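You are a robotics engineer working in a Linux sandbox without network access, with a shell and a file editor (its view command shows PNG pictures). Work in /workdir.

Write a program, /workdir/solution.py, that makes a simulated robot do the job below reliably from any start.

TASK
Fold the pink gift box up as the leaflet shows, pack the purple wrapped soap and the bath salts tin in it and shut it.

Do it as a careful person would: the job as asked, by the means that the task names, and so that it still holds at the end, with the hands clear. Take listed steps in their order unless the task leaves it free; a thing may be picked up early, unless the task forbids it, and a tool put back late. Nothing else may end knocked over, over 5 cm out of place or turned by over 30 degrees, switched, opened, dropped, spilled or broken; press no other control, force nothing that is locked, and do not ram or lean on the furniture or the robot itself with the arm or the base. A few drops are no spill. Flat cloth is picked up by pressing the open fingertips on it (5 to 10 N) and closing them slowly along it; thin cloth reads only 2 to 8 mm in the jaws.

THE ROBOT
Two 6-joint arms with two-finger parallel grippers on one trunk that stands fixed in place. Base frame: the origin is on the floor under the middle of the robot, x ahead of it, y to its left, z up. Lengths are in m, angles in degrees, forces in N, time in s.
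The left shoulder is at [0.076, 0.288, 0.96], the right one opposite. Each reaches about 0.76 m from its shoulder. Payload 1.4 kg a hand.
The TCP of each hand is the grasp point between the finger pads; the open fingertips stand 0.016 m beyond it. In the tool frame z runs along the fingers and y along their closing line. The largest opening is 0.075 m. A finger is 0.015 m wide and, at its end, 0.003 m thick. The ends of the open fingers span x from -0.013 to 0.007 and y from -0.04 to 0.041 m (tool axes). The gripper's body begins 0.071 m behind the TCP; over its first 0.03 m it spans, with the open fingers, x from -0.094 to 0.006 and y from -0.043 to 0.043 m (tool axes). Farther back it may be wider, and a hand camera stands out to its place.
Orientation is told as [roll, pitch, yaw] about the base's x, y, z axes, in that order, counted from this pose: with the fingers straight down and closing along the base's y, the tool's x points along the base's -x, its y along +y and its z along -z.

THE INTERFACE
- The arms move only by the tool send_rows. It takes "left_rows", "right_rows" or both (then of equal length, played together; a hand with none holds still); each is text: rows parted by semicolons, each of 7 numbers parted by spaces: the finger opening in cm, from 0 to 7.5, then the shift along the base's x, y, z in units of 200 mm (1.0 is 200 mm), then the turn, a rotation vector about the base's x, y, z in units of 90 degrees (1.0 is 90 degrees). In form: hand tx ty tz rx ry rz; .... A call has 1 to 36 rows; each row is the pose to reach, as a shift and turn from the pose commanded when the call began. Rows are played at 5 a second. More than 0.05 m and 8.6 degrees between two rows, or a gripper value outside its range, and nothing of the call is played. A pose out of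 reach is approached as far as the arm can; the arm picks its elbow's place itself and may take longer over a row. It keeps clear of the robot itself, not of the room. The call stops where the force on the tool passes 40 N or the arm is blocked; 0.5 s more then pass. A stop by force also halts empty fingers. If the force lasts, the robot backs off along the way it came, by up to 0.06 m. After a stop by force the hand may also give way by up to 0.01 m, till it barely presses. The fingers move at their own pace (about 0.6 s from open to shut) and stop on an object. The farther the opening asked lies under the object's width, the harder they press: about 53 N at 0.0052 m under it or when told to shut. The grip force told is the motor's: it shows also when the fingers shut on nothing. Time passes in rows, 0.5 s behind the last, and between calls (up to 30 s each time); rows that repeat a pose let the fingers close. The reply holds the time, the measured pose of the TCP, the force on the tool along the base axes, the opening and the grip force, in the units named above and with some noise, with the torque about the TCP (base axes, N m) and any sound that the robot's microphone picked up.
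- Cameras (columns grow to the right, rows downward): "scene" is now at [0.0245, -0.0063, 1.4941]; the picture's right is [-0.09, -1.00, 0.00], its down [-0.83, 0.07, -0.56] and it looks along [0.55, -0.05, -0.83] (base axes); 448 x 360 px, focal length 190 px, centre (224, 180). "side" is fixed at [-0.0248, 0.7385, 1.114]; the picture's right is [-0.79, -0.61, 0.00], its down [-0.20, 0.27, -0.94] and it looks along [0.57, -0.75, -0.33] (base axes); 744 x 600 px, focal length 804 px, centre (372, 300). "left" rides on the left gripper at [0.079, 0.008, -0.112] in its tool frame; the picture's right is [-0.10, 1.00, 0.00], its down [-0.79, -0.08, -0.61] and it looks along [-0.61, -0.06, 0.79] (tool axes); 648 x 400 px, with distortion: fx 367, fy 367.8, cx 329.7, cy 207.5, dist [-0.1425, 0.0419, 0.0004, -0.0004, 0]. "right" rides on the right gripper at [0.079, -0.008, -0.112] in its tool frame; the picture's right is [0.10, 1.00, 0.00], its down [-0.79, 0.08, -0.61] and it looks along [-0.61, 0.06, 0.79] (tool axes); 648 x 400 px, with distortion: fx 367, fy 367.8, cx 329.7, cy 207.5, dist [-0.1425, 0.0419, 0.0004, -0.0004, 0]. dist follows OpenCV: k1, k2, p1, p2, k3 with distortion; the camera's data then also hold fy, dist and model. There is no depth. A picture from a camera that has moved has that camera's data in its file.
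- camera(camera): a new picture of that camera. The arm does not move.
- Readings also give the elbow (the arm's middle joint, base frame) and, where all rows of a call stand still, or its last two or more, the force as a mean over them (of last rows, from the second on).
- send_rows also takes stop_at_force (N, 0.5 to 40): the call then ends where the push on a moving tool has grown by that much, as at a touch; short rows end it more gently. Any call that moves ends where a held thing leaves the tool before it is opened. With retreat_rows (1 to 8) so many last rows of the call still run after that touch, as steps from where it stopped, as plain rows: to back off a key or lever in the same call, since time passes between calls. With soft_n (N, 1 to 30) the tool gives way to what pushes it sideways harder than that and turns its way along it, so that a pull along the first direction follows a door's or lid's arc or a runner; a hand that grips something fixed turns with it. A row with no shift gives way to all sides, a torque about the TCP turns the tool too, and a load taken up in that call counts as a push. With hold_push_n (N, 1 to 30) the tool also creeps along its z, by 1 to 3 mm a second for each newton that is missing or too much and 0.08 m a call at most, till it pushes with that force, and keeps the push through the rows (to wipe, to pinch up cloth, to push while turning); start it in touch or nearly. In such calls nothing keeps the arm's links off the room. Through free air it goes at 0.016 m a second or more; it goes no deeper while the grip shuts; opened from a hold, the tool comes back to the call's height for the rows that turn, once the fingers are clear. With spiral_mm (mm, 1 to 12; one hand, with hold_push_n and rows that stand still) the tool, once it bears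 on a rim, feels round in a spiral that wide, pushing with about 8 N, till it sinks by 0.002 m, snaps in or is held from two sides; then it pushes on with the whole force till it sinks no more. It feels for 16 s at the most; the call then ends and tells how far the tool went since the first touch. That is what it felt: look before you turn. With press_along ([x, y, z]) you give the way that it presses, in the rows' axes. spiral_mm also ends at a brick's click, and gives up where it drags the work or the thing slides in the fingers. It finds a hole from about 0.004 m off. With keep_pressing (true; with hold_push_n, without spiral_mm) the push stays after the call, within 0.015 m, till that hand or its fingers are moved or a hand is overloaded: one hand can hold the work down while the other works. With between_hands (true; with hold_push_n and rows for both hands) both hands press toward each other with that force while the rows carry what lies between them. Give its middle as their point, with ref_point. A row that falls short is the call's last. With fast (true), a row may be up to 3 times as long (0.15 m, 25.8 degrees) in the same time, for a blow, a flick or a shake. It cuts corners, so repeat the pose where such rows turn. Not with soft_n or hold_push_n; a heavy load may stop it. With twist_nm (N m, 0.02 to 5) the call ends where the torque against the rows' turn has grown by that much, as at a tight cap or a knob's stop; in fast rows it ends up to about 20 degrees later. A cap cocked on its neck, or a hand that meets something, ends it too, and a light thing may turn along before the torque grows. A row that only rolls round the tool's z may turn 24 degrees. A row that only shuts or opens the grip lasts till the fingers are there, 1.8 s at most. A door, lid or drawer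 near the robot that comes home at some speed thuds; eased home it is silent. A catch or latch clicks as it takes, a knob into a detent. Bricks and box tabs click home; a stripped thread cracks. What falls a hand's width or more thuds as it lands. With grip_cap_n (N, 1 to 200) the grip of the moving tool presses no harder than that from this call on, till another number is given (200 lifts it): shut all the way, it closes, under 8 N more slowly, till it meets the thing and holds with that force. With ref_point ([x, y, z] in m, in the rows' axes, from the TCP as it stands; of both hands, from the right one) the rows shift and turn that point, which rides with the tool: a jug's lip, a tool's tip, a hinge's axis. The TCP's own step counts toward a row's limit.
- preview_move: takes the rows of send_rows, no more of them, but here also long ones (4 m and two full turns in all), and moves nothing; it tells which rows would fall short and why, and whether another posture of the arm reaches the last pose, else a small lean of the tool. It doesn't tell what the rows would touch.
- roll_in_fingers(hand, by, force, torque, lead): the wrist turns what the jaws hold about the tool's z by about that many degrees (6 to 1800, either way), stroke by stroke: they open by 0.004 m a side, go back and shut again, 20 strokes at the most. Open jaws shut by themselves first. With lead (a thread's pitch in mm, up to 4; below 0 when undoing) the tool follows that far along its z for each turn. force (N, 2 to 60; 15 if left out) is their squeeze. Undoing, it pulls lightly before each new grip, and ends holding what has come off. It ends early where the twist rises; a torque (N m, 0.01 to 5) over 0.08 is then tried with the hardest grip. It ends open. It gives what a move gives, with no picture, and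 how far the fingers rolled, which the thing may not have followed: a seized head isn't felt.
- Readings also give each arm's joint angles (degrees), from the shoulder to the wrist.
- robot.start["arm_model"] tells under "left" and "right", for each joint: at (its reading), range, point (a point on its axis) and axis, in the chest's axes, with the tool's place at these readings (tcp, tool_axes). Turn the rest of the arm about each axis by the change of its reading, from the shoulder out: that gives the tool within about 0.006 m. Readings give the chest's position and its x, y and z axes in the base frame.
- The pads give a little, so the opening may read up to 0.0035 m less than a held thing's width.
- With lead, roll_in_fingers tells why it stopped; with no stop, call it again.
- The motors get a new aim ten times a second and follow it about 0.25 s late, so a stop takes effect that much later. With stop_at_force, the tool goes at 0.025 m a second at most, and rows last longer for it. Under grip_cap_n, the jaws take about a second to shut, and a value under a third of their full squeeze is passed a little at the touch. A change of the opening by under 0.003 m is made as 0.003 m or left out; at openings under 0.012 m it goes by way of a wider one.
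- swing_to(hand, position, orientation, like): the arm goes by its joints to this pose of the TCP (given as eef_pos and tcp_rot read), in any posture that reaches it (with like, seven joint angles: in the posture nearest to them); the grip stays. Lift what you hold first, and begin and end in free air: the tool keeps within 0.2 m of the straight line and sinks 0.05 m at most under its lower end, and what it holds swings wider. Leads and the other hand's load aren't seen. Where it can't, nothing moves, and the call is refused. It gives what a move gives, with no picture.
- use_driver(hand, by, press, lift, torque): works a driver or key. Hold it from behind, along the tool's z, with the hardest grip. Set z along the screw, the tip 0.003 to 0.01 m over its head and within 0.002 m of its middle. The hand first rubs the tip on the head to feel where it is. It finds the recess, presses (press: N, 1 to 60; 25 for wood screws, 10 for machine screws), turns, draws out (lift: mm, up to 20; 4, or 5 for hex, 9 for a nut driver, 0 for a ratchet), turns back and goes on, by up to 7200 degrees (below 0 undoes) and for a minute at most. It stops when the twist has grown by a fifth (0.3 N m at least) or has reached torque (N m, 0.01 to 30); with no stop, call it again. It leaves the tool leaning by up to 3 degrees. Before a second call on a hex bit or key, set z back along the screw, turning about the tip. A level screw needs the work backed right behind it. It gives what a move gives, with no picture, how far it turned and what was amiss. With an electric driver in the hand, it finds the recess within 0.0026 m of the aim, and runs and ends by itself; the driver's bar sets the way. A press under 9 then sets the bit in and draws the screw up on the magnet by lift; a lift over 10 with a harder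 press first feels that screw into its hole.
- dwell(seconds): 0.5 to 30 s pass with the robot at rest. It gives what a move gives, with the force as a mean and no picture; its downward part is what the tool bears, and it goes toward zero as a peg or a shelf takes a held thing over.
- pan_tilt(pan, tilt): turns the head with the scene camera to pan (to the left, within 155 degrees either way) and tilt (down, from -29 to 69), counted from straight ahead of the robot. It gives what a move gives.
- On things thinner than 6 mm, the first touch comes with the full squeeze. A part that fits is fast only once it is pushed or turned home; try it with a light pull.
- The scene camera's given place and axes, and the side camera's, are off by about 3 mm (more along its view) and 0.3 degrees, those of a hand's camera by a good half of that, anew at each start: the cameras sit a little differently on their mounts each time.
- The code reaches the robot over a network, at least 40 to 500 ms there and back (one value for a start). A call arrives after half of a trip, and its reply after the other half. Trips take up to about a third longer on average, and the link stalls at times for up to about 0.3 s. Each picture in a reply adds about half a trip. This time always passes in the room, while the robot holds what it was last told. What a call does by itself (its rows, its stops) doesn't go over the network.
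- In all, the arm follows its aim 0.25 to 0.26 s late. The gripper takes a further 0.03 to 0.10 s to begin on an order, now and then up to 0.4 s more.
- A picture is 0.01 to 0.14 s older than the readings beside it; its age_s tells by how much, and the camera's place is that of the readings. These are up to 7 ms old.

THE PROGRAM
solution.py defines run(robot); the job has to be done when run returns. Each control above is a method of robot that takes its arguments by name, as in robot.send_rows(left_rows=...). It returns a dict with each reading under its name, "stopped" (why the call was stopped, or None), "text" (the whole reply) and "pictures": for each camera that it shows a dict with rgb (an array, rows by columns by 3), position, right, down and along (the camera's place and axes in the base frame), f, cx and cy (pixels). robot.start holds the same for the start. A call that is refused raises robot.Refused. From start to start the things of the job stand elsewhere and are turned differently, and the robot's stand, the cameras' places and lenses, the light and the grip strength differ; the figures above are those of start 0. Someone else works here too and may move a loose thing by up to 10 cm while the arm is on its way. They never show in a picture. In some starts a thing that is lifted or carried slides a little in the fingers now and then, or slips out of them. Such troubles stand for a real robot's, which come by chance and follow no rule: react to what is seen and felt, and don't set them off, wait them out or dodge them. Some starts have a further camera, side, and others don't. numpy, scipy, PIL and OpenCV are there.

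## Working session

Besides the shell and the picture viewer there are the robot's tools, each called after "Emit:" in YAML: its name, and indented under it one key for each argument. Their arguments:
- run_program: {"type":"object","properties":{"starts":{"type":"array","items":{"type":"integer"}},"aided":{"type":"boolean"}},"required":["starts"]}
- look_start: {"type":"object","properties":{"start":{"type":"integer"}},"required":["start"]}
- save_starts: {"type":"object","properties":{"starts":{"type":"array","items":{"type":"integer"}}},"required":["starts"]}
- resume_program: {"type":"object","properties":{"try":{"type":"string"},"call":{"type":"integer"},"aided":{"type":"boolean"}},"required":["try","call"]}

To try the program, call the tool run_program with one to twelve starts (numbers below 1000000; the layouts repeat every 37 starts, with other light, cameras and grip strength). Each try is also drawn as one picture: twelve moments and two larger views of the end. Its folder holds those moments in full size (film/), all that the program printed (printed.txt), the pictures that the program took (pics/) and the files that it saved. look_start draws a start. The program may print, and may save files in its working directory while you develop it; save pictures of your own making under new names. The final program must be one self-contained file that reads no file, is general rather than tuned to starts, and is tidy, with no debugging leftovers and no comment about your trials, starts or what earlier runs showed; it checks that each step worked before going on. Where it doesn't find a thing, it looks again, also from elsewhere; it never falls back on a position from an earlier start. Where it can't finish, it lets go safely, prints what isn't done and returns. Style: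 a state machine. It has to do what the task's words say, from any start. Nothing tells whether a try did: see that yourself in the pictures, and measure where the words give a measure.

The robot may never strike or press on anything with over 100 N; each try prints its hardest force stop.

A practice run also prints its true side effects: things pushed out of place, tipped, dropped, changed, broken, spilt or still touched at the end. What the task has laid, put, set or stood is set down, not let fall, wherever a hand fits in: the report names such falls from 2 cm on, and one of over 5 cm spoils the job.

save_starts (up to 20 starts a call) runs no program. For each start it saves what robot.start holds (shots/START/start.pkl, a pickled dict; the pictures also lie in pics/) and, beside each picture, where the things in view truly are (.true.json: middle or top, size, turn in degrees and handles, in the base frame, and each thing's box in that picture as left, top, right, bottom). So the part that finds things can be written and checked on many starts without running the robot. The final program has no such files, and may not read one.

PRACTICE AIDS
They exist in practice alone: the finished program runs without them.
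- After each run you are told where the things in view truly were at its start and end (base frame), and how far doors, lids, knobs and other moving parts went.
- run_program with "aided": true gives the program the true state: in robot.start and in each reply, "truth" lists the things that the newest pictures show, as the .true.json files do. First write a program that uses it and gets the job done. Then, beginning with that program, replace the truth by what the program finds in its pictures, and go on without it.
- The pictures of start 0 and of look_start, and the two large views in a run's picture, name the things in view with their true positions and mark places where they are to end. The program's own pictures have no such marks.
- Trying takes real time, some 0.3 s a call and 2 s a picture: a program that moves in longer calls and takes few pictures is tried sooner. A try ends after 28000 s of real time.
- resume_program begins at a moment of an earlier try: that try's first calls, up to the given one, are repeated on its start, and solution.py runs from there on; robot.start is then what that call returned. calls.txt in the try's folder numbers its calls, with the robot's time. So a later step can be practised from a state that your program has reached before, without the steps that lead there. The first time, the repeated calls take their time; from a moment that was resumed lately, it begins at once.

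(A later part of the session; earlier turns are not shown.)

```bash
cd /workdir/dev; sed -n 1,170p ops.py
```

```text
SIDES = ('left side', 'right side')
def back_off(T, d): return T @ frame(p=(0, 0, -d / 1000))
def product(**k):
    return [dict(zip(k, v)) for v in itertools.product(*k.values())]
import itertools
def pluck_pose(H, L, d, y, flip, tau, a, w=None, z=0):
    e = (L - 1.5j) * np.exp(1j * np.radians(a)) + d - 1.5j; w = abs(e) if w is None else w
    return hand(H, 90 + np.degrees(np.angle(e)), tau, flip, (-d, y, 1.5 + z), TIP + [0, flip * w / 2000, 0]), w
class Ops(Planner):
    def setup(s, edge, leaflet, tray):
        s.edge = edge; s.table = slab(np.eye(4), (edge, -1, 0.66), (1.2, 1, TABLE))
        s.things = [slab(np.eye(4), (leaflet, -0.15, TABLE), (leaflet + 0.2, 0.25, 0.98)), slab(flat(*tray, TABLE), (-0.095, -0.07, 0), (0.095, 0.07, 0.025))]
    def Hs(s, name, B=None, **a): return hinge(s.B if B is None else B, name, {**s.A, **a})
    def others(s, skip, B=None): return panel_slabs(s.B if B is None else B, s.A, skip)
    def plucks(s, name, L, ys, B=None, tops=(55, 45, 35)):
        H = s.Hs(name, B); d = min(18, 69 - L); opts = product(h=HANDS, flip=(1, -1), tau=(-30, -15, 0, 15, 30), y=ys, top=tops)
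        for o in opts:
            p = lambda a, z=0: pluck_pose(H, L, d, o['y'], o['flip'], o['tau'], a, z=z)[0]
            o.update(poses=[p(0, 40), p(0), p(o['top'] / 2), p(o['top'])], cost=abs(o['tau']) / 100 + (max(tops) - o['top']) / 30 + abs(o['y']) / 500, H=H, L=L, d=d)
        return s.rank(opts, 0.07, s.others(family(name) | {PANELS[name][0]}, B))
    def pluck(s, o, cap=11, down=18, under=8):
        h, flip, W = o['h'], o['flip'], o['L'] + o['d'] + 5
        pose = lambda a, w=None, z=0: pluck_pose(o['H'], o['L'], o['d'], o['y'], flip, o['tau'], a, w, z)
        tips = lambda: [s.at_now(h, o['H'], TIP + [0, m * flip * s.last[h + '_grip_width'] / 2, 0]).round(1) for m in (1, -1)]
        s.transit(h, pose(0, W, 40)[0], W / 1000); s.go(h, pose(0, W, 8)[0], hold=1); s.settle(h, n=2)
        s.at[h] = TIP + [0, flip * 0.012, 0]
        s.go(h, pose(0, W)[0], dict(push=-down * EZ), step=0.004); P('down', *tips())
        T, w = pose(0)
        s.go(h, dict(T=T, grip=(w - under) / 1000), hold=5, grip_cap_n=cap); P('squeeze', *tips(), s.last[h + '_grip_force'])
        s.at[h] = TIP + [0, flip * w / 2000, 0]
        s.go(h, *[dict(T=pose(a)[0], grip=(pose(a)[1] - under) / 1000) for a in np.arange(5, o['top'] + 1, 5)], step=0.02, astep=8, hold=2)
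        P('lift', *tips(), s.last[h + '_grip_force'], s.look('lift'))
        T, w = pose(o['top'] * 0.6, W)
        s.go(h, dict(T=T, grip=W / 1000), dict(push=0 * EZ), hold=1, grip_cap_n=200); s.go(h, frame(p=EZ * 0.05) @ s.aim[h]); P('free', s.look())
    def swings(s, name, L, ys, top, B=None, taus=range(-45, 46, 15), grip=20):
        H = s.Hs(name, B); a0 = s.A.get(name, 0); opts = product(h=HANDS, flip=(1, -1), tau=taus, y=ys, more=(10, 30) if a0 > 50 else (30, 40), last=(110, 122, 134))
        for o in opts:
            phi = min(max(a0 + o['more'], 50), o['last']); p = lambda a, at=None: hand(H, a, o['tau'], o['flip'], polar(L - grip, a if at is None else at, o['y']))
            o.update(poses=[back_off(p(phi, a0), 45), p(phi, a0), *map(p, np.linspace(phi, o['last'], 3))], cost=abs(o['tau']) / 150 + abs(o['y']) / 500 + (phi - a0) / 150 + (134 - o['last']) / 60, H=H, L=L, phi=phi, a0=a0, rg=L - grip)
        return s.rank(opts, 0.025, s.others(family(name) | {PANELS[name][0]}, B))
    def take(s, o):
        assert o['room'] > -0.3
        h, H, a0, phi, flip, L = (o[k] for k in ('h', 'H', 'a0', 'phi', 'flip', 'L')); rg = o['rg']; s.at[h] = TIP
        pose = lambda a, w: hand(H, phi, o['tau'], flip, polar(rg, a, o['y'], 1.5), TIP + [0, flip * w / 2, 0])
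        need = lambda a: ((L - rg) * np.sin(np.radians(phi - a)) + 3) / 1000
        T = pose(a0, need(a0)); s.transit(h, back_off(T, 50), need(a0) + 0.028); s.go(h, T, step=0.012)
        s.go(h, dict(grip=need(a0) + 0.002), hold=1)
        s.go(h, *[dict(T=pose(a, need(a)), grip=need(a) if a < phi else 0.0) for a in np.linspace(a0, phi, 4)[1:]], step=0.004, hold=3)
        s.G = inv(H @ bend(phi)) @ pose(phi, 0.003)
        if s.last['stopped']: s.go(h, dict(T=pose(phi, 0.003), grip=0.0), step=0.004, hold=3)
    def holds(s, names=SIDES, B=None, upright=False, tilt=None):
        opts = product(name=names, h=HANDS, flip=(1, -1), tau=(-40, -20, 0, 20, 40), y=(-30, -10, 10, 30))
        for o in opts:
            a = s.A[o['name']]; phi = 89 if upright else a; T, U = (hand(s.Hs(o['name'], B), phi, o['tau'], o['flip'], polar(30, at, o['y'])) for at in (a, phi))
            K = s.Hs(tilt[0], B) if tilt else np.eye(4)
            o.update(poses=[back_off(T, 45), T, K @ bend(-tilt[1] if tilt else 0) @ inv(K) @ U, U], cost=abs(o['tau']) / 200)
        return s.rank(opts, 0.03, s.others(SIDES, B))
    def grab(s, o, w=0.03):
        h = o['h']; s.at[h] = TIP; s.transit(h, o['poses'][0], w); s.go(h, o['poses'][1], step=0.012, hold=1); s.settle(h, 0.001, 1); s.go(h, dict(grip=0.0), hold=3)
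    def rolls(s, name, r, y, top, B=None):
        """Grasps from along the crease."""
        H = s.Hs(name, B); a0 = s.A.get(name, 0); up = np.sign(H[2, 1]); opts = product(h=HANDS, flip=(1, -1), tau=(60, 75, 90, 100), top=(top,))
        for o in opts:
            p = lambda a: hand(H, a, up * o['tau'], o['flip'], polar(r, a, up * y))
            o.update(poses=[back_off(p(a0), 40), *map(p, np.linspace(a0, o['top'], 6))], cost=abs(o['tau'] - 85) / 100 + (top - o['top']) / 100, H=H, G=inv(H @ bend(a0)) @ p(a0))
        return s.rank(opts, 0.02, s.others(family(name) | {PANELS[name][0]}, B))
    def fronts(s, B=None):
        H = s.Hs('front wall', B); opts = product(h=HANDS, flip=(1, -1), tau=(-30, -15, 0, 15, 30), y=(-30, 0, 30))
        for o in opts:
            o.update(H=H); o.update(poses=[front_pose(o, *k[:4]) for k in FRONT[::3] + FRONT[-1:]], cost=abs(o['tau']) / 100 + abs(o['y']) / 300)
        return s.rank(opts, 0.04, s.others(family('front wall') | {'base', 'left front ear', 'right front ear'}, B))
    def fits(s, B):
        P = np.vstack([place(B @ folded(k, s.A), np.c_[np.vstack([v[3], (v[3] + np.roll(v[3], 1, 0)) / 2]), np.zeros(2 * len(v[3]))] / 1000) for k, v in PANELS.items()])
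        return min(slab_gap(b, P).min() for b in s.things + [TRUNK]) > 0.012 and P[:4, 0].min() > s.edge - 0.01
    def carriers(s, goal):
        opts = product(name=[n for n in SIDES if s.A.get(n, 0) > 60], h=HANDS, flip=(1, -1), tau=range(-40, 41, 20), y=(0,))
        for o in opts:
            a = s.A[o['name']]; T, U = (hand(s.Hs(o['name'], B), a, o['tau'], o['flip'], polar(30, a, o['y'])) for B in (s.B, goal))
            o.update(poses=[back_off(T, 45), T, U, back_off(U, 45)], cost=abs(o['tau']) / 150 + abs(o['y']) / 300)
        return s.rank(opts, 0.03)
    def arrange(s, rate, good=0.8):
        """Moves the box to a place where rate(pose) is good."""
        best = (rate(s.B) + 0.15, None, None); yaw = np.arctan2(s.B[1, 0], s.B[0, 0])
        goals = [flat(x, y, yaw + np.radians(a)) for x in np.arange(0.32, 0.51, 0.045) for y in np.arange(-0.05, 0.26, 0.05) for a in range(-60, 61, 15)]
        far = lambda B: np.linalg.norm(gap(B, s.B) * [1, 1, 1, 0.2, 0.2, 0.2])
        for B in sorted(goals, key=far):
            if best[0] >= good: break
            if not s.fits(B): continue
            score = rate(B)
            if score > best[0]:
                o = s.carriers(B)[0]
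                if o['room'] > 0.3: best = (score, B, o)
        score, B, o = best
        if B is not None:
            P('== arrange', round(score, 2), B[:2, 3].round(3), np.degrees(np.arctan2(B[1, 0], B[0, 0])).round(), brief(o))
            s.park(OTHER[o['h']]); s.grab(o); s.carry(o['h'], B); s.drop(o['h']); s.rebox()
    def strokes(s, name, L, ys, top, B=None, leans=(42, 35, 28)):
        H = s.Hs(name, B); a0 = s.A.get(name, 0); d = min(52, 67.5 - L * np.cos(np.radians(a0))); opts = product(h=HANDS, flip=(1, -1), tau=(-30, -15, 0, 15, 30), y=ys, lean=leans)
        for o in opts:
            o.update(H=H, L=L, d=d, a0=a0, top=top); o['path'] = path = stroke_path(L, d, a0, top, o['lean']); o['top'] = path[-1][0]
            o.update(poses=[pinned(o, *path[0][1:], 30 + L * np.sin(np.radians(a0)))] + [pinned(o, *path[i][1:]) for i in (0, len(path) // 2, -1)], cost=abs(o['tau']) / 100 + (top - o['top']) / 25 + (o['lean'] != 35) / 20 + abs(o['y']) / 500)
        return s.rank(opts, 0.07, s.others(family(name) | {PANELS[name][0]}, B))
    def stroke(s, o, cap=12, down=18, wait=0, trace=False):
        assert o['room'] > 0
        h, flip, path = o['h'], o['flip'], o['path']; W = min(74.5, path[0][2] + 7); lean = path[0][1]; clear = 30 + o['L'] * np.sin(np.radians(o['a0']))
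        tips = lambda: [s.at_now(h, o['H'], TIP + [0, m * flip * s.last[h + '_grip_width'] / 2, 0]).round(1) for m in (1, -1)]
        s.transit(h, pinned(o, lean, W, clear), W / 1000); s.go(h, pinned(o, lean, W, 8), hold=1, step=0.015); s.settle(h, n=2)
        s.at[h] = TIP + [0, flip * 0.012, 0]
        s.go(h, pinned(o, lean, W), dict(push=-down * EZ), step=0.004); P('down', *tips())
        under = 8 if o['top'] < 96 else 0
        s.go(h, dict(T=pinned(o, lean, path[0][2]), grip=(path[0][2] - under) / 1000), hold=4, grip_cap_n=cap if o['top'] < 96 else 200); P('squeeze', *tips(), s.last[h + '_grip_force'])
        for part in np.array_split(np.array(path[1:]), 4 if trace else 1):
            s.at[h] = TIP + [0, flip * part[:, 2].mean() / 2000, 0]
            s.go(h, *[dict(T=pinned(o, l, w), grip=(w - under * (a < 100)) / 1000) for a, l, w in part], step=0.02, astep=8, hold=2)
            P('lift', part[-1].round(1), *tips(), s.last[h + '_grip_width'], s.last[h + '_grip_force'], s.look('lift'))
        if wait: s.call('dwell', seconds=wait)
        l = path[-1][1]; w = path[-1][2]
        s.go(h, *[dict(T=pinned(o, l + (min(l, 12) - l) * t, w + (74 - w) * t), grip=(w + (74 - w) * t) / 1000) for t in np.linspace(0, 1, 9)[1:]], dict(push=0 * EZ), hold=1, grip_cap_n=200)
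        s.go(h, frame(p=EZ * 0.06) @ s.aim[h]); P('free', s.look())
def front_pose(o, x, z, phi, w):
    """The inner fingertip at (x, z) of the front crease."""
    return hand(o['H'], phi, o['tau'], o['flip'], (x, o['y'], z), TIP + [0, o['flip'] * (w / 2000 + 0.0015), 0])
def _front():
    way = lambda a: np.exp(1j * np.radians(a)); keys = [(135, 40, 55, 0, 0), (115, 14, 55, 0, 0), (88, 8, 55, 0, 0)]
    for a in (15, 30, 45, 60, 75, 90):
        p = (90 - 3j) * way(a); keys.append((p.real, p.imag, 55 + 35 * max(0, a - 30) / 60, 0, 2.2j * way(a)))
    for g, w in ((15, 20), (30, 40), (45, 55), (60, 55), (75, 55), (90, 55), (105, 50), (120, 43), (135, 35), (150, 25), (165, 16), (180, 7)):
        p = 51.1j + 6.7 * way(90 + g / 2) + (36 - 3j) * way(90 + g); F = 5j * way(90 + g)
        keys.append((p.real, p.imag, 90, w, F if g < 100 else 1j * F.imag))
    return keys
FRONT = _front()
def pinned(o, lean, w, z=0):
    """The hand with one fingertip on the parent panel, o['d'] behind the crease."""
    return hand(o['H'], 90 + lean, o['tau'], o['flip'], (-o['d'], o['y'], 1.5 + z), TIP + [0, o['flip'] * w / 2000, 0])
def stroke_path(L, d, a0, top, most):
    """Flap angle, hand lean and opening along a stroke. The flap's edge sticks to the pad until it stands upright."""
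    corner = lambda a: (L - 1.5j) * np.exp(1j * np.radians(a)) + d - 1.5j
    first = -np.degrees(np.arcsin(3 / 72)); bite = (corner(a0) * np.exp(-1j * np.radians(first))).imag; path = []
    sticking = lambda a: np.degrees(np.angle(corner(a)) - np.arcsin(min(1, bite / abs(corner(a)))))
    slides = sticking(90) < 25
    if not slides: top = min(top, 95, 24 if a0 < 3 else 95); top = max(a for a in np.arange(a0, top + 1) if sticking(a) <= most)
    for a in np.linspace(a0, top, int((top - a0) / 5) + 2):
        lean = max(sticking(min(a, 90)), min(most, a - 80)) if slides else sticking(a)
        w = (corner(a) * np.exp(-1j * np.radians(lean))).real
        if a > 90 + lean: w = (d * np.sin(np.radians(a)) + 1.5 + 1.5 * np.cos(np.radians(a))) / np.sin(np.radians(a - lean))
        if a > 100 and (corner(a) * np.exp(-1j * np.radians(lean))).real < 7: break
        path.append((a, lean, w))
    return path
def with_holder(b, works, names, w, **k):
    def plan(B):
        ws = works(B)
        return b.pair(b.holds(names, B, **k), ws, w) if ws[0]['room'] > 0.3 else (-9, None, None)
    b.arrange(lambda B: plan(B)[0], 1.6); sc, a, o = plan(b.B); P('== pair', round(sc, 2), brief(a), brief(o))
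    return a, o
def fold_flap(b, n, L, ys, top=137, wait=15):
    for i in range(8):
        o = b.strokes(n, L, ys, top)[0]; P('== stroke', brief(o)); b.park(OTHER[o['h']])
        b.stroke(o, wait=wait * (o['top'] > top - 6), trace=o['top'] > 140); b.rebox(); guess(b, n, (o['top'] - 12) * 0.58)
        if o['top'] > top - 6: break
def brief(o): return {k: (round(float(v), 2) if isinstance(v, float) else v) for k, v in o.items() if k not in ('poses', 'path', 'H', 'G', 'L', 'd', 'cost', 'K')} if o else None
DRY = __name__ == 'builtins'
def guess(b, name, a):
    if DRY: b.A[name] = a
def begin(robot, B=None):
    b = Ops(robot, DQ0); b.B = flat(0.4622, 0.098, np.radians(-13.6)); b.A = {}; b.setup(0.30, 0.68, (0.513, -0.254, np.radians(6)))
    if DRY and not os.environ.get('FROM'): b.look = lambda *a: ''; b.rebox = lambda: None
    for k in ('left front ear', 'right front ear', 'inner wall', 'wall top', 'front wall'): b.truth.setdefault(k, dict(now=90))
    for h in HANDS: b.sync(h, HOME[h])
    b.rebox()
    if DRY: b.look = lambda *a: ''; b.rebox = lambda: None
```

```bash
cd /workdir/dev; sed -n 171,330p ops.py; cat e39.py; cat mk.sh out.sh dry.py
```

```text
    return b
import os

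def run(robot):
    try: work(robot)
    finally: pickle.dump(LOG, open('log.pkl', 'wb'))
MOUNT = {h: frame(np.array([[-0.10 * m, 1, 0], [-0.79, -0.08 * m, -0.61], [-0.61, -0.06 * m, 0.79]]).T, (0.079, 0.008 * m, -0.112)) for h, m in zip(HANDS, (1, -1))}
def peek(b, point, azimuths, elevations, dists, hands=HANDS, label='peek'):
    """Hand camera aimed at a point (box frame, mm), standing toward the azimuth (box frame)."""
    opts = product(h=hands, az=azimuths, el=elevations, dist=dists, roll=range(0, 360, 30), up=(0, 15))
    for o in opts:
        a, e = np.radians([o['az'], o['el']]); z = -b.B[:3, :3] @ [np.cos(a) * np.cos(e), np.sin(a) * np.cos(e), np.sin(e)]; x = unit(np.cross(z, EZ))
        C = frame(np.array([x, np.cross(z, x), z]).T @ turn(EZ * np.radians(o['roll'])) @ turn(-EX * np.radians(o['up'])), apply(b.B, np.array(point) / 1000) - z * o['dist'])
        M = MOUNT[o['h']].copy(); u, _, vt = np.linalg.svd(M[:3, :3]); M[:3, :3] = u @ vt
        o.update(poses=[C @ inv(M)], cost=o['dist'] * 3 + o['el'] / 200)
    for h in hands:
        mine = [o for o in opts if o['h'] == h]
        for o, q in zip(mine, b.quality(h, [o['poses'][0] for o in mine], 0.075, panel_slabs(b.B, b.A), True)): o['score'] = min(q, 1) - o['cost'] - 5 * (q < 0.5)
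    o = max(opts, key=lambda o: o['score']); P('peek', brief(o)); b.park(OTHER[o['h']]); b.transit(o['h'], o['poses'][0], 0.075); b.shoot(o['h'], label)
WINGS = ('left lid wing', 'right lid wing')
def presses(b, spots, B=None):
    B = b.B if B is None else B; opts = product(h=HANDS, spot=spots, yaw=range(0, 360, 45), lean=((0, 0), (0, -20), (20, -10), (-20, -10)))
    for o in opts:
        T = tool(B, (*o['spot'], 1.5), o['yaw'], o['lean']); o.update(poses=[back_off(T, 75), back_off(T, 35), T], cost=np.hypot(*o['lean']) / 200)
    return b.rank(opts, 0.0, b.others({'base'}, B))
def press(b, o, f=15):
    h = o['h']; b.at[h] = TIP; b.transit(h, o['poses'][0], 0.0); b.go(h, back_off(o['poses'][-1], 8), step=0.02); b.go(h, o['poses'][-1], dict(push=-f * EZ), step=0.004)
def unpress(b, o): b.go(o['h'], dict(push=0 * EZ), o['poses'][0], step=0.02)
def lifts(b, B=None):
    B = b.B if B is None else B; opts = product(name=WINGS, h=HANDS, flip=(1, -1), lean=(60, 45, 30), phi=(60, 75))
    for o in opts:
        H = b.Hs(o['name'], B); back = np.sign(H[:3, 1] @ B[:3, 1]); a0 = b.A[o['name']]; K = b.Hs('back wall', B)
        o.update(H=H, a0=a0, L=43.4, rg=24, y=-5 * back, tau=o['lean'] * back); p = lambda a: hand(H, o['phi'], o['tau'], o['flip'], polar(24, a, o['y']))
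        o.update(poses=[back_off(p(a0), 45), p(a0), *[K @ bend(a) @ inv(K) @ p(o['phi']) for a in (0, 30, 60, 92)]], cost=(o['phi'] - a0) / 200 + abs(o['lean'] - 45) / 200)
    return b.rank(opts, 0.025, b.others(family('back wall'), B))
FINGER = np.array([(-71, -94, 8, 29), (-65, -90, 8, 27), (-52, -60, 8, 23), (-40, -38, 8, 19), (-30, -28, 7.5, 16), (-20, -20, 7, 13), (-10, -15, 6.5, 10), (0, -11, 6, 7), (8, -8, 5.5, 5), (16, -5, 5, 3)]).T / 1000
def hand_gap(Q, w):
    x, y, z = Q[..., 0], np.abs(Q[..., 1]), Q[..., 2]; m = np.maximum; x0, x1, t = (np.interp(z, FINGER[0], f) for f in FINGER[1:])
    fingers = m(m((x0 - x) * np.interp(z, (-0.05, -0.02), (0.5, 0.9)), x - x1), m(m(w / 2 - y, y - np.minimum(w / 2 + t, 0.05)), m(z - 0.016, -0.075 - z)))
    body = m(m(np.abs(x + 0.044) - 0.05, y - 0.044), np.abs(z + 0.083) - 0.012)
    motor = m(np.hypot(x + 0.044, y) - 0.03, np.abs(z + 0.145) - 0.052)
    camera = m(m(np.abs(x - 0.082) - 0.02, y - 0.022), np.abs(z + 0.122) - 0.02)
    return np.minimum(np.minimum(fingers, body), np.minimum(motor, camera))
def rim(name, step=9):
    p = np.array(PANELS[name][3], float)
    pts = np.vstack([np.linspace(a, b, int(np.hypot(*(b - a)) / step) + 2)[1:] for a, b in zip(p, np.roll(p, -1, 0))]); return np.c_[pts, np.zeros(len(pts))] / 1000
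RIM = {k: rim(k) for k in PANELS}
def box_room(T, w, B, A, touch=(), skip=()):
    names = [k for k in PANELS if k not in skip]; F = {k: B @ folded(k, A) for k in names}
    Pn = np.vstack([apply(F[k], RIM[k]) for k in names]); soft = np.concatenate([[k in touch] * len(RIM[k]) for k in names])
    Q = (Pn - T[:, None, :3, 3]) @ T[:, :3, :3]
    need = lambda z, soft: np.where(soft, np.interp(z, (-0.06, -0.015, 0.0), (0.005, -0.002, -0.008)), np.interp(z, (-0.06, 0), (0.007, 0.002)))
    room = ((hand_gap(Q, w) - 0.0015 - need(Q[..., 2], soft)) / 0.006).min(1)
    H = hand_points(w); W = place(T, H)
    for k in names:
        if 'wing' not in k: v = PANELS[k][3]; room = np.minimum(room, ((slab_gap(slab(F[k], np.r_[np.min(v, 0), -1.5] / 1000, np.r_[np.max(v, 0), 1.5] / 1000), W) - need(H[:, 2], k in touch)) / 0.006).min(1))
    return room
POSTURES = [(lean, turn(np.radians(lean) * np.array([-np.sin(az), np.cos(az), 0])) @ turn(EZ * roll) @ DOWN) for lean in (0, 14, 28, 40, 52) for az in np.arange(16 if lean else 1) * np.pi / 8 for roll in np.arange(12) * np.pi / 6]
def spot(B, A, name, x, y, off=0): return apply(B @ folded(name, A), np.array([x, y, -4.5 - off]) / 1000)
def pushes(b, keys, B, touch, hands=HANDS, spins=None, keep=40, skip=()):
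    """keys: (angles, tip). spins: per key rotation vector of the hand."""
    out = []; lean = np.array([p[0] for p in POSTURES]); R0 = np.array([p[1] for p in POSTURES])
    for h in hands:
        for spin in spins or [np.zeros((len(keys), 3))]:
            T = np.tile(np.eye(4), (len(keys), len(R0), 1, 1))
            for i, (A, p) in enumerate(keys): T[i, :, :3, :3] = turn(spin[i]) @ R0; T[i, :, :3, 3] = p - T[i, :, :3, :3] @ TIP
            room = np.min([b.real[h].margin(t) for t in T], 0) / 10; ok = np.flatnonzero(room > 0)
            for i, (A, p) in enumerate(keys):
                if len(ok): room[ok] = np.minimum(room[ok], b.quality(h, T[i, ok], 0.0)); ok = ok[room[ok] > 0]
                if len(ok): room[ok] = np.minimum(room[ok], box_room(T[i, ok], 0.0, B, {**b.A, **A}, touch, skip)); ok = ok[room[ok] > 0]
            out += [dict(h=h, poses=list(T[:, j]), lean=lean[j], room=room[j], score=min(room[j], 1) + 0.05 * min(room[j], 3) - lean[j] / 300) for j in ok]
    return sorted(out, key=lambda o: -o['score']) or [dict(h='left', room=-1, score=-9)]
def servo(b, goals, tol=0.002, n=6, gain=0.1, most=8):
    """Corrects the pushes until the tips are at their aims."""
    for i in range(n):
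        e = {h: apply(b.aim[h], TIP) - apply(b.true(h), TIP) for h in goals}
        if max(np.linalg.norm(v) for v in e.values()) < tol: break
        b.move({h: [dict(push=np.clip(b.push[h] + 1000 * gain * e[h], -most, most))] for h in goals}, quiet=True)
def flap_keys(b, B):
    a0 = b.A.get('lid flap', 30); As = [{'back wall': 66 * t, 'lid': 46 * t, 'lid flap': a0 + 6 * (t > 0)} for t in np.linspace(0, 1, 6)]
    p0 = apply(B, np.array([0, 255.6 + 42.4 * np.cos(np.radians(a0)) - 12, 5]) / 1000); d = B[:3, 1] * 0.03
    return [({}, p0 + d + EZ * 0.05), ({}, p0 + d), ({}, p0)] + [(A, spot(B, A, 'lid flap', 0, 255.6 + 20)) for A in As[1:]]
def wall_keys(b, B, x):
    a0, l0 = b.A['back wall'], b.A.get('lid', 0); As = [{'back wall': a, 'lid': l0 + 8 * (a - a0) / 50} for a in np.linspace(a0, 91, 5)]; p = spot(B, As[0], 'lid', x, 137, 10)
    return [({}, p + B[:3, 0] * np.sign(x) * 0.06 + EZ * 0.02), ({}, p)] + [(A, spot(B, A, 'lid', x, 137)) for A in As]
def front_holds(b, B):
    opts = product(h=HANDS, flip=(1, -1), tau=(-40, -20, 0, 20, 40), y=(-40, 0, 40))
    for o in opts:
        T = hand(b.Hs('front wall', B), 90, o['tau'], o['flip'], (-3.3, o['y'], 25)); o.update(poses=[back_off(T, 50), T], cost=abs(o['tau']) / 200)
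    return b.rank(opts, 0.03, b.others(family('front wall') | {'left front ear', 'right front ear'}, B))
def tips_back(b, B=None, y=46, r=28):
    B = b.B if B is None else B; opts = product(name=SIDES, h=HANDS, flip=(1, -1), first=(-20, -10, 0), last=(35, 45))
    for o in opts:
        H = b.Hs(o['name'], B); back = np.sign(H[:3, 1] @ B[:3, 1]); T = hand(H, 90, o['first'] * back, o['flip'], polar(r, 90, y * back)); p = apply(inv(B) @ T, (0, 0, 0.006))
        def at(a, T=T, p=p, o=o):
            R = turn(-B[:3, 0] * np.radians(min(1, a / 40) * (o['last'] - o['first']))) @ T[:3, :3]
            return frame(R, apply(rolled(B, a, 0), p) - R @ (0, 0, 0.006))
        o.update(path=at, poses=[back_off(T, 45), *map(at, (0, 20, 40, 65, 90))], cost=(o['first'] + 20) / 200)
        o['clear'] = min(box_room(at(a)[None], 0.004, rolled(B, a, 0), {**b.A, 'back wall': a, 'left back ear': 85, 'right back ear': 85}, skip=(o['name'], o['name'].split()[0] + ' back ear') + WINGS)[0] for a in (0, 40, 90))
        o['cost'] += max(0, 1 - o['clear'])
    return b.rank(opts, 0.02)
def rolled(B, a, slide):
    K = B @ crease('back wall'); return frame(p=-B[:3, 1] * slide * np.sin(np.radians(a))) @ K @ bend(-a) @ inv(K) @ B
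def roll_backs(b, B=None, top=90):
    B = b.B if B is None else B; opts = product(h=HANDS, flip=(1, -1), tau=(-45, -30, -15, 0, 15, 30, 45), slide=(0, 0.08, 0.16))
    for o in opts:
        G = inv(B) @ hand(b.Hs('front wall', B), 90, o['tau'], o['flip'], (-3.3, 0, 18)); T = B @ G
        o.update(G=G, poses=[back_off(T, 45), *[rolled(B, a, o['slide']) @ G for a in np.linspace(0, top, 5)]], cost=abs(o['tau']) / 150 + o['slide'])
    return b.rank(opts, 0.02)
def touches(b, keys, touch, hands=HANDS, spins=None, skip=()):
    """keys: (box pose, angles, tip). spins: per key rotation vector of the hand."""
    out = []; lean = np.array([p[0] for p in POSTURES]); R0 = np.array([p[1] for p in POSTURES])
    for h in hands:
        for spin in spins or [np.zeros((len(keys), 3))]:
            T = np.tile(np.eye(4), (len(keys), len(R0), 1, 1))
            for i, (B, A, p) in enumerate(keys): T[i, :, :3, :3] = turn(spin[i]) @ R0; T[i, :, :3, 3] = p - T[i, :, :3, :3] @ TIP
            room = np.min([b.real[h].margin(t) for t in T], 0) / 10; ok = np.flatnonzero(room > 0)
            for i, (B, A, p) in enumerate(keys):
                if len(ok): room[ok] = np.minimum(room[ok], b.quality(h, T[i, ok], 0.0)); ok = ok[room[ok] > 0]
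                if len(ok): room[ok] = np.minimum(room[ok], box_room(T[i, ok], 0.0, B, {**b.A, **A}, touch, skip)); ok = ok[room[ok] > 0]
            out += [dict(h=h, poses=list(T[:, j]), lean=lean[j], room=room[j], score=min(room[j], 1) + 0.05 * min(room[j], 3) - lean[j] / 300) for j in ok]
    return sorted(out, key=lambda o: -o['score']) or [dict(h='left', room=-1, score=-9)]
def roll_plan(b, B):
    aa = np.linspace(0, 90, 7); key = lambda a, off=0: (rolled(B, a, 0), {'back wall': a}, spot(rolled(B, a, 0), b.A, 'front wall', 0, -71.5 - 36, off))
    ws = touches(b, [key(0, 25)] + [key(a) for a in aa], ('front wall', 'wall top'), spins=[np.outer(np.r_[0, aa], -B[:3, 0]) * np.radians(0.4)])
    if ws[0]['room'] < 0.3: return -9, None, None
    p = apply(B, (0, 0.2, 0.0015)); hs = touches(b, [(B, {}, p + EZ * 0.07), (rolled(B, 90, 0), {'back wall': 90}, p)], ('lid',), hands=[OTHER[ws[0]['h']]])
    return b.pair(hs, ws, 0.0)
def set_down(b):
    opts = product(name=SIDES, h=HANDS, flip=(1, -1), lean=(-40, -30, -20, -10), y=(-10, 10))
    for o in opts:
        G = lambda B: hand(b.Hs(o['name'], B), 90, o['lean'] * np.sign(b.Hs(o['name'], B)[:3, 1] @ B[:3, 1]), o['flip'], polar(32, 90, o['y']))
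        Ts = [G(rolled(b.F, a, 0)) for a in np.linspace(b.tilt, 0, 5)]; o.update(poses=[back_off(Ts[0], 45), *Ts, back_off(Ts[-1], 45)], cost=abs(o['lean'] + 20) / 200)
        o['cost'] += max(0, 1 - min(box_room(T[None], 0.025, B, b.A, skip=(o['name'],))[0] for T, B in ((Ts[0], b.B), (Ts[-1], b.F))))
    o = b.rank(opts, 0.025)[0]; P('== set down', brief(o)); h = o['h']; assert o['room'] > 0
    b.park(OTHER[h]); b.grab(o, 0.025); b.go(h, *o['poses'][2:-1], astep=3, hold=1); b.drop(h, 0.025); b.B = b.F; b.rebox()
def packs(b, B, name, width, spot_, yaws, ends):
    t = b.truth[name]; c = np.array(t['centre']); opts = product(h=HANDS, yaw=yaws(np.radians(t['yaw'])), end=ends, lean=(0, -6, 6, -12, 12))
    for o in opts:
        R = turn(EZ * o['yaw']) @ DOWN; L = turn(R[:, 0] * np.radians(o['lean'])) @ R; T = frame(L, c + EZ * (-0.007 + width / 2 * abs(np.sin(np.radians(o['lean'])))) - L @ TIP)
        G = inv(T) @ frame(L @ R.T @ turn(EZ * o['yaw']), c); U = B @ frame(turn(EZ * o['end']), (*spot_, 0.0015 + t['size'][2] / 2 + 0.001)) @ inv(G); up = frame(p=EZ * 0.07)
        o.update(poses=[frame(p=EZ * 0.04) @ back_off(T, 20), T, up @ back_off(T, 20), up @ U, U], cost=abs(o['lean']) / 30)
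    b.things, keep = b.things[:1], b.things; o = b.rank(opts, width + 0.012)[0]; b.things = keep; return o
def pack(b, name, width, *a):
    o = packs(b, b.B, name, width, *a); P('== pack', name, brief(o)); h = o['h']; assert o['room'] > 0; ps = o['poses']
    b.park(OTHER[h]); b.at[h] = TIP; b.transit(h, ps[0], 0.07); b.go(h, ps[1], step=0.012, hold=1); b.settle(h); b.go(h, dict(grip=0.0), hold=6, grip_cap_n=15); P(b.wrench(h))
    b.go(h, ps[2], step=0.015); b.transit(h, ps[3]); P(b.wrench(h)); b.go(h, ps[4], step=0.01, hold=1); b.show([h]); b.go(h, dict(grip=width + 0.01), hold=3, grip_cap_n=200); b.go(h, ps[3]); P(b.look('packed'), b.truth[name])
def close_plan(b, B):
    w0, l0, f0 = (b.A[k] for k in ('back wall', 'lid', 'lid flap')); S = lambda w, l, f=f0: {'back wall': w, 'lid': l, 'lid flap': f}
    corner = lambda A, d: apply(B @ folded('lid', A), (0, 0.2556, -0.0015)) + B[:3, :3] @ [0, d, -0.015]
    on = lambda A, y: (B, A, spot(B, A, 'lid', 0, 122.7 + y)); A0, A1 = S(w0, l0), S((w0 + 72) / 2, (l0 + 18) / 2)
    lid = [(B, A0, corner(A0, 0.035)), (B, A0, corner(A0, 0.006)), (B, A1, corner(A1, 0.006)), on(S(72, 18), 110), on(S(86, 22), 70), on(S(91, 30), 34), on(S(91, 47), 34), on(S(91, 63), 34), on(S(91, 75, 106), 34)]
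    at = lambda A, off=0: (B, A, spot(B, A, 'lid flap', 0, 255.6 + (26 if A['lid'] > 70 else 33), off)); p = lambda y, z: apply(B, (0, y / 1000, z / 1000)); A2 = S(90, 63)
    flap = [(B, A0, p(-100, 60)), (B, A2, p(-77, 42)), (B, A2, p(-112, 55)), (B, A2, p(-105, 110)), at(A2, 8), at(A2), at(S(90, 63, 85)), at(S(90, 64, 114)), at(S(90, 71, 112)), at(S(90, 75, 107))]
    ws = touches(b, flap, ('lid flap', 'front wall', 'wall top'))
    if ws[0]['room'] < 0.2: return -9, None, None
    hs = touches(b, lid, ('lid', 'lid flap'), hands=[OTHER[ws[0]['h']]])
    return b.pair(hs, ws, 0.0)
def work(robot):
    b = begin(robot)
    for k in SIDES: b.A.setdefault(k, 89)
    b.arrange(lambda B: close_plan(b, B)[0], 1.0); sc, a, o = close_plan(b, b.B); P('==', sc, brief(a), brief(o)); g, h = a['h'], o['h']; L, F = a['poses'], o['poses']
    b.at[h] = b.at[g] = TIP; B = b.B; Y = B[:3, 1]; f0 = b.A['lid flap']; P('==', (B[:3, :3].T @ F[0][:3, :3]).round(2).tolist())
    def note(s): b.show([g, h]); P(s, b.look(s), fm(B[:3, :3].T @ b.push[g]), fm(B[:3, :3].T @ b.push[h]))
    b.transit(h, F[0], 0.0); b.go(h, F[1], step=0.01); b.transit(g, L[0], 0.0); b.go(g, L[1], step=0.01)
    b.go(g, *[dict(T=L[i], push=push) for i, push in ((2, -Y), (3, -1.5 * Y), (4, -1.5 * Y), (5, -1.5 * Y - EZ), (6, -1.5 * Y - 2 * EZ), (7, -1.0 * Y - 2.5 * EZ))], step=0.008, hold=1); note('L7')
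    b.go(h, *F[2:5], step=0.012); b.settle(h); note('F4')
    S = lambda l, f: {'back wall': 90, 'lid': l, 'lid flap': f}; put = lambda T, p: frame(T[:3, :3], p - T[:3, :3] @ TIP); extra = {g: np.zeros(3), h: np.zeros(3)}
    for l, f in [(63, f) for f in np.linspace(f0, 112, 6)] + [(67, 114), (71, 112), (75, 108), (78, 104)]:
        A = S(l, f); n = (B @ folded('lid flap', A))[:3, 2] * 0.0036 * (f - f0) / 0.032 * 0.8
        goal = {h: (put(F[0], spot(B, A, 'lid flap', 0, 255.6 + 33)), n), g: (put(L[0], spot(B, A, 'lid', 0, 122.7 + 34)), -Y * (1 + 0.7 * (n @ Y)) - 2.5 * EZ)}
        for i in range(3):
            b.move({k: [dict(T=T, push=p + extra[k])] for k, (T, p) in goal.items()}, step=0.004, quiet=True)
            e = {k: apply(b.aim[k], TIP) - apply(b.true(k), TIP) for k in goal}
            if max(np.linalg.norm(v) for v in e.values()) < 0.002: break
            for k in goal: extra[k] = np.clip(extra[k] + e[k] * [120, 120, 300], -4, 4)
        note(f'{l} {f:.0f}')
    T = b.aim[h]; up = lambda T, y, z: frame(p=Y * y / 1000 + EZ * z / 1000) @ T
    b.move({h: [dict(push=0 * EZ), up(T, -15, 8), up(T, -10, 50)], g: [dict(push=-Y - 4 * EZ)]}, step=0.012, quiet=True); note('off')
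    b.go(h, up(T, 25, 50), step=0.012); note('top')
    b.move({h: [dict(T=up(T, 23, 20), push=-2 * EZ)], g: [dict(push=-Y - 2 * EZ)]}, step=0.005, quiet=True); b.go(g, dict(push=0 * EZ), up(b.aim[g], 20, 40)); note('p1')
    b.go(h, dict(T=put(T, apply(B, (0, -0.04, 0.056))), push=-8 * EZ), step=0.005, hold=2); note('p2'); b.call('dwell', seconds=15)
    b.go(h, dict(push=0 * EZ), up(T, 0, 50)); note('free'); b.park(h); b.park(g); b.call('dwell', seconds=30); note('end')
#!/bin/bash
cd /workdir; cat dev/base.py dev/armmodel.py dev/rob.py dev/box.py dev/body.py dev/prim.py dev/plan.py dev/ops.py dev/$1.py > solution.py; shift; python3 dev/dry.py "$@"
#!/bin/bash
cd /workdir; d=$(ls -d runs/* | tail -1); echo $d $(tail -1 $d/calls.txt); cat $d/out.txt | tail -n +3 | sed -E '/^#[0-9]+ \|/s/\| [a-z]+=.*//; s/(fw|iw|lfe|rfe|ls|rs|wt|lbe|rbe)=(8[89]|90) //g' | cut -c1-${1:-200}
import sys, pickle, os, numpy as np
src = open('/workdir/solution.py').read()
os.makedirs('/tmp/dry', exist_ok=True); os.chdir('/tmp/dry')
g = {}; exec(compile(src, 'solution.py', 'exec'), g)
import json
class Fake:
    def __init__(s, start):
        s.start = dict(start); s.st = {k: v for k, v in start.items() if k not in ('pictures',)}; s.pics = start['pictures']
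        s.ch = {h: g['Chain'](g['ARM_MODEL'][h], np.array([0, 0, 0.96])) for h in g['HANDS']}
        s.T = {h: g['frame'](g['from_rpy'](start[h + '_tcp_rot']), start[h + '_eef_pos']) for h in g['HANDS']}
        s.q = {h: np.radians(start[h + '_joint angles'])[s.ch[h].used] for h in g['HANDS']}
        s.rows = 0
    def put(s, h, T):
        s.q[h], e = s.ch[h].ik(T, s.q[h]); s.T[h] = T
        s.st[h + '_eef_pos'] = T[:3, 3].tolist(); s.st[h + '_tcp_rot'] = g['to_rpy'](T[:3, :3]).tolist(); s.st[h + '_joint angles'] = np.insert(np.degrees(s.q[h]), 2, 0).tolist()
    def reply(s): return {**s.st, 'stopped': None, 'text': ''}
    def send_rows(s, left_rows=None, right_rows=None, **k):
        for h, rows in (('left', left_rows), ('right', right_rows)):
            if not rows: continue
            A = s.T[h]; Q = []
            for r in rows.split(';'):
                v = np.array(r.split(), float); T = g['frame'](g['turn'](v[4:] * np.pi / 2) @ A[:3, :3], A[:3, 3] + v[1:4] * 0.2)
                d = g['gap'](T, s.T[h])
                if np.linalg.norm(d[:3]) > 0.05 or np.degrees(np.linalg.norm(d[3:])) > 8.6: g['P']('ROW TOO LONG', h, d)
                s.put(h, T); s.st[h + '_grip_width'] = v[0] / 100; s.rows += 1; Q.append(np.degrees(s.q[h]))
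            if '-q' in sys.argv: g['P']('   q', h, Q[-1].round(0))
        return s.reply()
    def swing_to(s, hand, position, orientation, **k): s.put(hand, g['frame'](g['from_rpy'](orientation), position)); return s.reply()
    def dwell(s, **k): return s.reply()
    def pan_tilt(s, **k): return s.reply()
    def camera(s, camera): return dict(pictures={camera: s.pics[camera]}, text='', truth=s.st['truth'])
st = pickle.load(open('/workdir/shots/0/start.pkl', 'rb'))
tr = {}
for c in ('scene', 'side', 'left'):
    d = json.load(open(f'/workdir/shots/0/pics/000_{c}.true.json'))
    for t in (d if isinstance(d, list) else d['things']): tr[t['name']] = t
st['truth'] = list(tr.values())
if os.environ.get('FROM'):
    run, n = os.environ['FROM'].split(':'); log = pickle.load(open(f'/workdir/runs/{run}/log.pkl', 'rb'))
    for name, k, r, cmd in log[:int(n)]:
        for t in r.get('truth', []): tr[t['name']] = t
        if 'left_eef_pos' in r: st.update({a: b for a, b in r.items() if a not in ('pic', 'state')})
    st['truth'] = list(tr.values())
f = Fake(st); g['run'](f); g['OUT'].close()
for l in open('out.txt'):
    if '-v' in sys.argv or 'UNREACH' in l or 'TOO LONG' in l or l.startswith('   q') or l.startswith('=='): print(l.rstrip()[:200])
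print('rows', f.rows)
```

```bash
cd /workdir; cat runs/052_start0/out.txt | cut -c1-220 | tail -42
```

```text
#1 |l -235,274,211 e -1,0,-2 F 0,0,0 w25 | bw=36 fw=90 iw=96 lbe=85 lfe=90 llw=96 lid=5 lf=53 rfe=90 rlw=88 wt=83 | -27,-106,-1 -11 
#2 |r -37,-542,213 e -1,0,0 F -2,0,-1 w67 | bw=36 fw=90 iw=96 lbe=85 lfe=90 llw=96 lid=5 lf=53 rfe=90 rlw=88 wt=83 | -27,-106,-1 -11 
box [  0.4114   0.0005 -10.9701] bw=36 fw=90 iw=96 lbe=85 lfe=90 llw=96 lid=5 lf=53 rfe=90 rlw=88 wt=83
== 1.1525646430712548 {'h': 'left', 'lean': np.int64(14), 'room': 0.98, 'score': 0.98} {'h': 'right', 'lean': np.int64(40), 'room': 0.29, 'score': 0.17}
#8 |l 0,220,101 e 0,1,-1 F 4,1,-1 w0 |r -1,-78,40 e -1,-1,-2 F 0,-1,1 w0 | bw=36 fw=90 iw=96 lbe=85 lfe=90 llw=96 ls=89 lid=5 lf=53 rbe=84 rfe=90 rlw=88 rs=89 wt=83 | 0,0,-1 -11 
ready bw=36 fw=90 iw=96 lbe=85 lfe=90 llw=96 ls=89 lid=5 lf=53 rbe=84 rfe=90 rlw=88 rs=89 wt=83 | box 0,0,-1 -11 
#10 |l -2,160,147 e -2,-3,0 F -1,0,-1 w0 |r -1,-78,40 e -1,-1,-2 F -1,-1,0 w0 | bw=55 fw=90 iw=96 lbe=87 lfe=90 llw=96 ls=89 lid=9 lf=53 rbe=87 rfe=90 rlw=88 rs=89 wt=83 | 0,-1,-1 -11 
L2 bw=55 fw=90 iw=96 lbe=87 lfe=90 llw=96 ls=89 lid=9 lf=53 rbe=87 rfe=90 rlw=88 rs=89 wt=83 | box 0,-1,-1 -11 
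#12 |l 0,88,161 e 0,-4,3 F -2,1,-1 w0 |r 1,-77,41 e 1,0,-1 F -1,0,1 w0 | bw=77 fw=90 iw=96 lbe=89 lfe=90 llw=96 ls=89 lid=13 lf=53 rbe=89 rfe=90 rlw=88 rs=89 wt=83 | 0,-1,-1 -11 
L3 bw=77 fw=90 iw=96 lbe=89 lfe=90 llw=96 ls=89 lid=13 lf=53 rbe=89 rfe=90 rlw=88 rs=89 wt=83 | box 0,-1,-1 -11 
#14 |l 1,52,122 e 1,-6,2 F 1,1,2 w0 |r 1,-77,40 e 1,0,-2 F 0,0,1 w0 | bw=90 fw=90 iw=96 lbe=90 lfe=90 llw=96 ls=89 lid=18 lf=53 rbe=90 rfe=90 rlw=88 rs=89 wt=83 | 0,-1,-1 -11 
L4 bw=90 fw=90 iw=96 lbe=90 lfe=90 llw=96 ls=89 lid=18 lf=53 rbe=90 rfe=90 rlw=88 rs=89 wt=83 | box 0,-1,-1 -11 
#16 |l -1,52,88 e -1,-5,5 F -1,2,5 w0 |r 1,-77,40 e 1,0,-2 F 0,0,1 w0 | bw=90 fw=90 iw=96 lbe=90 lfe=90 llw=96 ls=89 lid=30 lf=53 rbe=90 rfe=90 rlw=88 rs=89 wt=83 | 0,-2,-1 -11 
L5 bw=90 fw=90 iw=96 lbe=90 lfe=90 llw=96 ls=89 lid=30 lf=53 rbe=90 rfe=90 rlw=88 rs=89 wt=83 | box 0,-2,-1 -11 
#18 |l -1,43,80 e -1,-6,3 F -2,2,3 w0 |r 1,-77,40 e 1,0,-2 F 0,-1,2 w0 | bw=90 fw=90 iw=96 lbe=90 lfe=90 llw=96 ls=89 lid=46 lf=53 rbe=90 rfe=90 rlw=88 rs=89 wt=83 | 0,-2,-1 -11 
L6 bw=90 fw=90 iw=96 lbe=90 lfe=90 llw=96 ls=89 lid=46 lf=53 rbe=90 rfe=90 rlw=88 rs=89 wt=83 | box 0,-2,-1 -11 
#20 |l -1,37,68 e -1,-5,-2 F -2,1,3 w0 |r 1,-77,40 e 1,0,-2 F -1,-2,1 w0 | bw=90 fw=90 iw=96 lbe=90 lfe=90 llw=96 ls=89 lid=65 lf=53 rbe=90 rfe=90 rlw=88 rs=89 wt=83 | 0,-2,-1 -11 
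L7 bw=90 fw=90 iw=96 lbe=90 lfe=90 llw=96 ls=89 lid=65 lf=53 rbe=90 rfe=90 rlw=88 rs=89 wt=83 | box 0,-2,-1 -11 
#22 |l -1,37,68 e -1,-5,-2 F -2,0,3 w0 |r -2,-74,100 e -2,-2,-4 F -2,-3,2 w0 | bw=90 fw=90 iw=96 lbe=90 lfe=90 llw=96 ls=89 lid=66 lf=53 rbe=90 rfe=90 rlw=88 rs=89 wt=83 | 0,-2,-1 -11 
F5 bw=90 fw=90 iw=96 lbe=90 lfe=90 llw=96 ls=89 lid=66 lf=53 rbe=90 rfe=90 rlw=88 rs=89 wt=83 | box 0,-2,-1 -11 
#24 |l -1,43,65 e -1,1,-5 F -2,2,3 w0 |r -1,-52,85 e -1,1,2 F -1,-6,2 w0 | bw=86 fw=90 iw=96 lbe=89 lfe=90 llw=96 ls=89 lid=76 lf=75 rbe=89 rfe=90 rlw=88 rs=89 wt=83 | 0,5,-1 -11 
F7 bw=86 fw=90 iw=96 lbe=89 lfe=90 llw=96 ls=89 lid=76 lf=75 rbe=89 rfe=90 rlw=88 rs=89 wt=83 | box 0,5,-1 -11 
#26 |l -1,43,62 e -1,3,-4 F 1,2,6 w0 |r 1,-53,74 e 1,4,5 F 0,-4,2 w0 | bw=86 fw=90 iw=96 lbe=89 lfe=90 llw=95 ls=89 lid=81 lf=68 rbe=89 rfe=90 rlw=88 rs=89 wt=83 | 0,9,-1 -11 
F8 bw=86 fw=90 iw=96 lbe=89 lfe=90 llw=95 ls=89 lid=81 lf=68 rbe=89 rfe=90 rlw=88 rs=89 wt=83 | box 0,9,-1 -11 
#28 |l -1,42,60 e -1,3,-4 F 1,1,5 w0 |r 1,-54,66 e 1,6,7 F 0,-4,3 w0 | bw=87 fw=90 iw=96 lbe=89 lfe=90 llw=95 ls=89 lid=84 lf=58 rbe=89 rfe=90 rlw=88 rs=89 wt=83 | 1,10,-1 -11 
F9 bw=87 fw=90 iw=96 lbe=89 lfe=90 llw=95 ls=89 lid=84 lf=58 rbe=89 rfe=90 rlw=88 rs=89 wt=83 | box 1,10,-1 -11 
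#30 |l -1,39,59 e -1,1,-5 F -1,2,3 w0 |r 1,-70,105 e 1,0,1 F 0,-1,-2 w0 | bw=90 fw=90 iw=96 lbe=90 lfe=90 llw=95 ls=89 lid=83 lf=55 rbe=90 rfe=90 rlw=88 rs=89 wt=83 | 1,10,-1 -11 
off bw=90 fw=90 iw=96 lbe=90 lfe=90 llw=95 ls=89 lid=83 lf=55 rbe=90 rfe=90 rlw=88 rs=89 wt=83 | box 1,10,-1 -11 
#33 |l -1,59,103 e -1,0,-1 F -1,-1,-2 w0 |r 0,-42,98 e 0,-1,-2 F -1,-2,0 w0 | bw=88 fw=90 iw=96 lbe=90 lfe=90 llw=95 ls=89 lid=72 lf=55 rbe=90 rfe=90 rlw=88 rs=89 wt=83 | 1,10,-1 -11 
top bw=88 fw=90 iw=96 lbe=90 lfe=90 llw=95 ls=89 lid=72 lf=55 rbe=90 rfe=90 rlw=88 rs=89 wt=83 | box 1,10,-1 -11 
#35 |l 0,59,103 e 0,0,-1 F 1,-1,-1 w0 |r -3,-48,67 e -3,-6,-7 F 0,-1,4 w0 | bw=87 fw=90 iw=96 lbe=89 lfe=90 llw=95 ls=89 lid=86 lf=49 rbe=89 rfe=90 rlw=88 rs=89 wt=83 | -1,12,-1 -11 
p1 bw=87 fw=90 iw=96 lbe=89 lfe=90 llw=95 ls=89 lid=86 lf=49 rbe=89 rfe=90 rlw=88 rs=89 wt=83 | box -1,12,-1 -11 
#37 |l 0,59,103 e 0,0,0 F 0,0,0 w0 |r -5,-49,51 e -5,-7,-5 F -2,-3,14 w0 | bw=88 fw=90 iw=96 lbe=89 lfe=90 llw=95 ls=89 lid=92 lf=-21 rbe=89 rfe=90 rlw=88 rs=89 wt=83 | -1,12,-1 -11 
p2 bw=88 fw=90 iw=96 lbe=89 lfe=90 llw=95 ls=89 lid=92 lf=-21 rbe=89 rfe=90 rlw=88 rs=89 wt=83 | box -1,12,-1 -11 
#40 |l 1,59,105 e 1,0,1 F 1,-1,-1 w0 |r 0,-59,111 e 0,2,2 F -1,0,-2 w0 | bw=85 fw=90 iw=96 lbe=89 lfe=90 llw=95 ls=89 lid=73 rbe=89 rfe=90 rlw=88 rs=89 wt=83 | -1,12,-1 -11 
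free bw=85 fw=90 iw=96 lbe=89 lfe=90 llw=95 ls=89 lid=73 rbe=89 rfe=90 rlw=88 rs=89 wt=83 | box -1,12,-1 -11 
#44 |l -191,391,213 e -2,0,1 F 1,0,0 w0 |r -30,-435,212 e -1,-1,0 F 0,0,0 w0 | bw=52 fw=90 iw=96 lbe=87 lfe=90 llw=95 ls=89 lid=56 rbe=87 rfe=90 rlw=88 rs=89 wt=83 | -1,12,-1 -11 
end bw=52 fw=90 iw=96 lbe=87 lfe=90 llw=95 ls=89 lid=56 rbe=87 rfe=90 rlw=88 rs=89 wt=83 | box -1,12,-1 -11 
```

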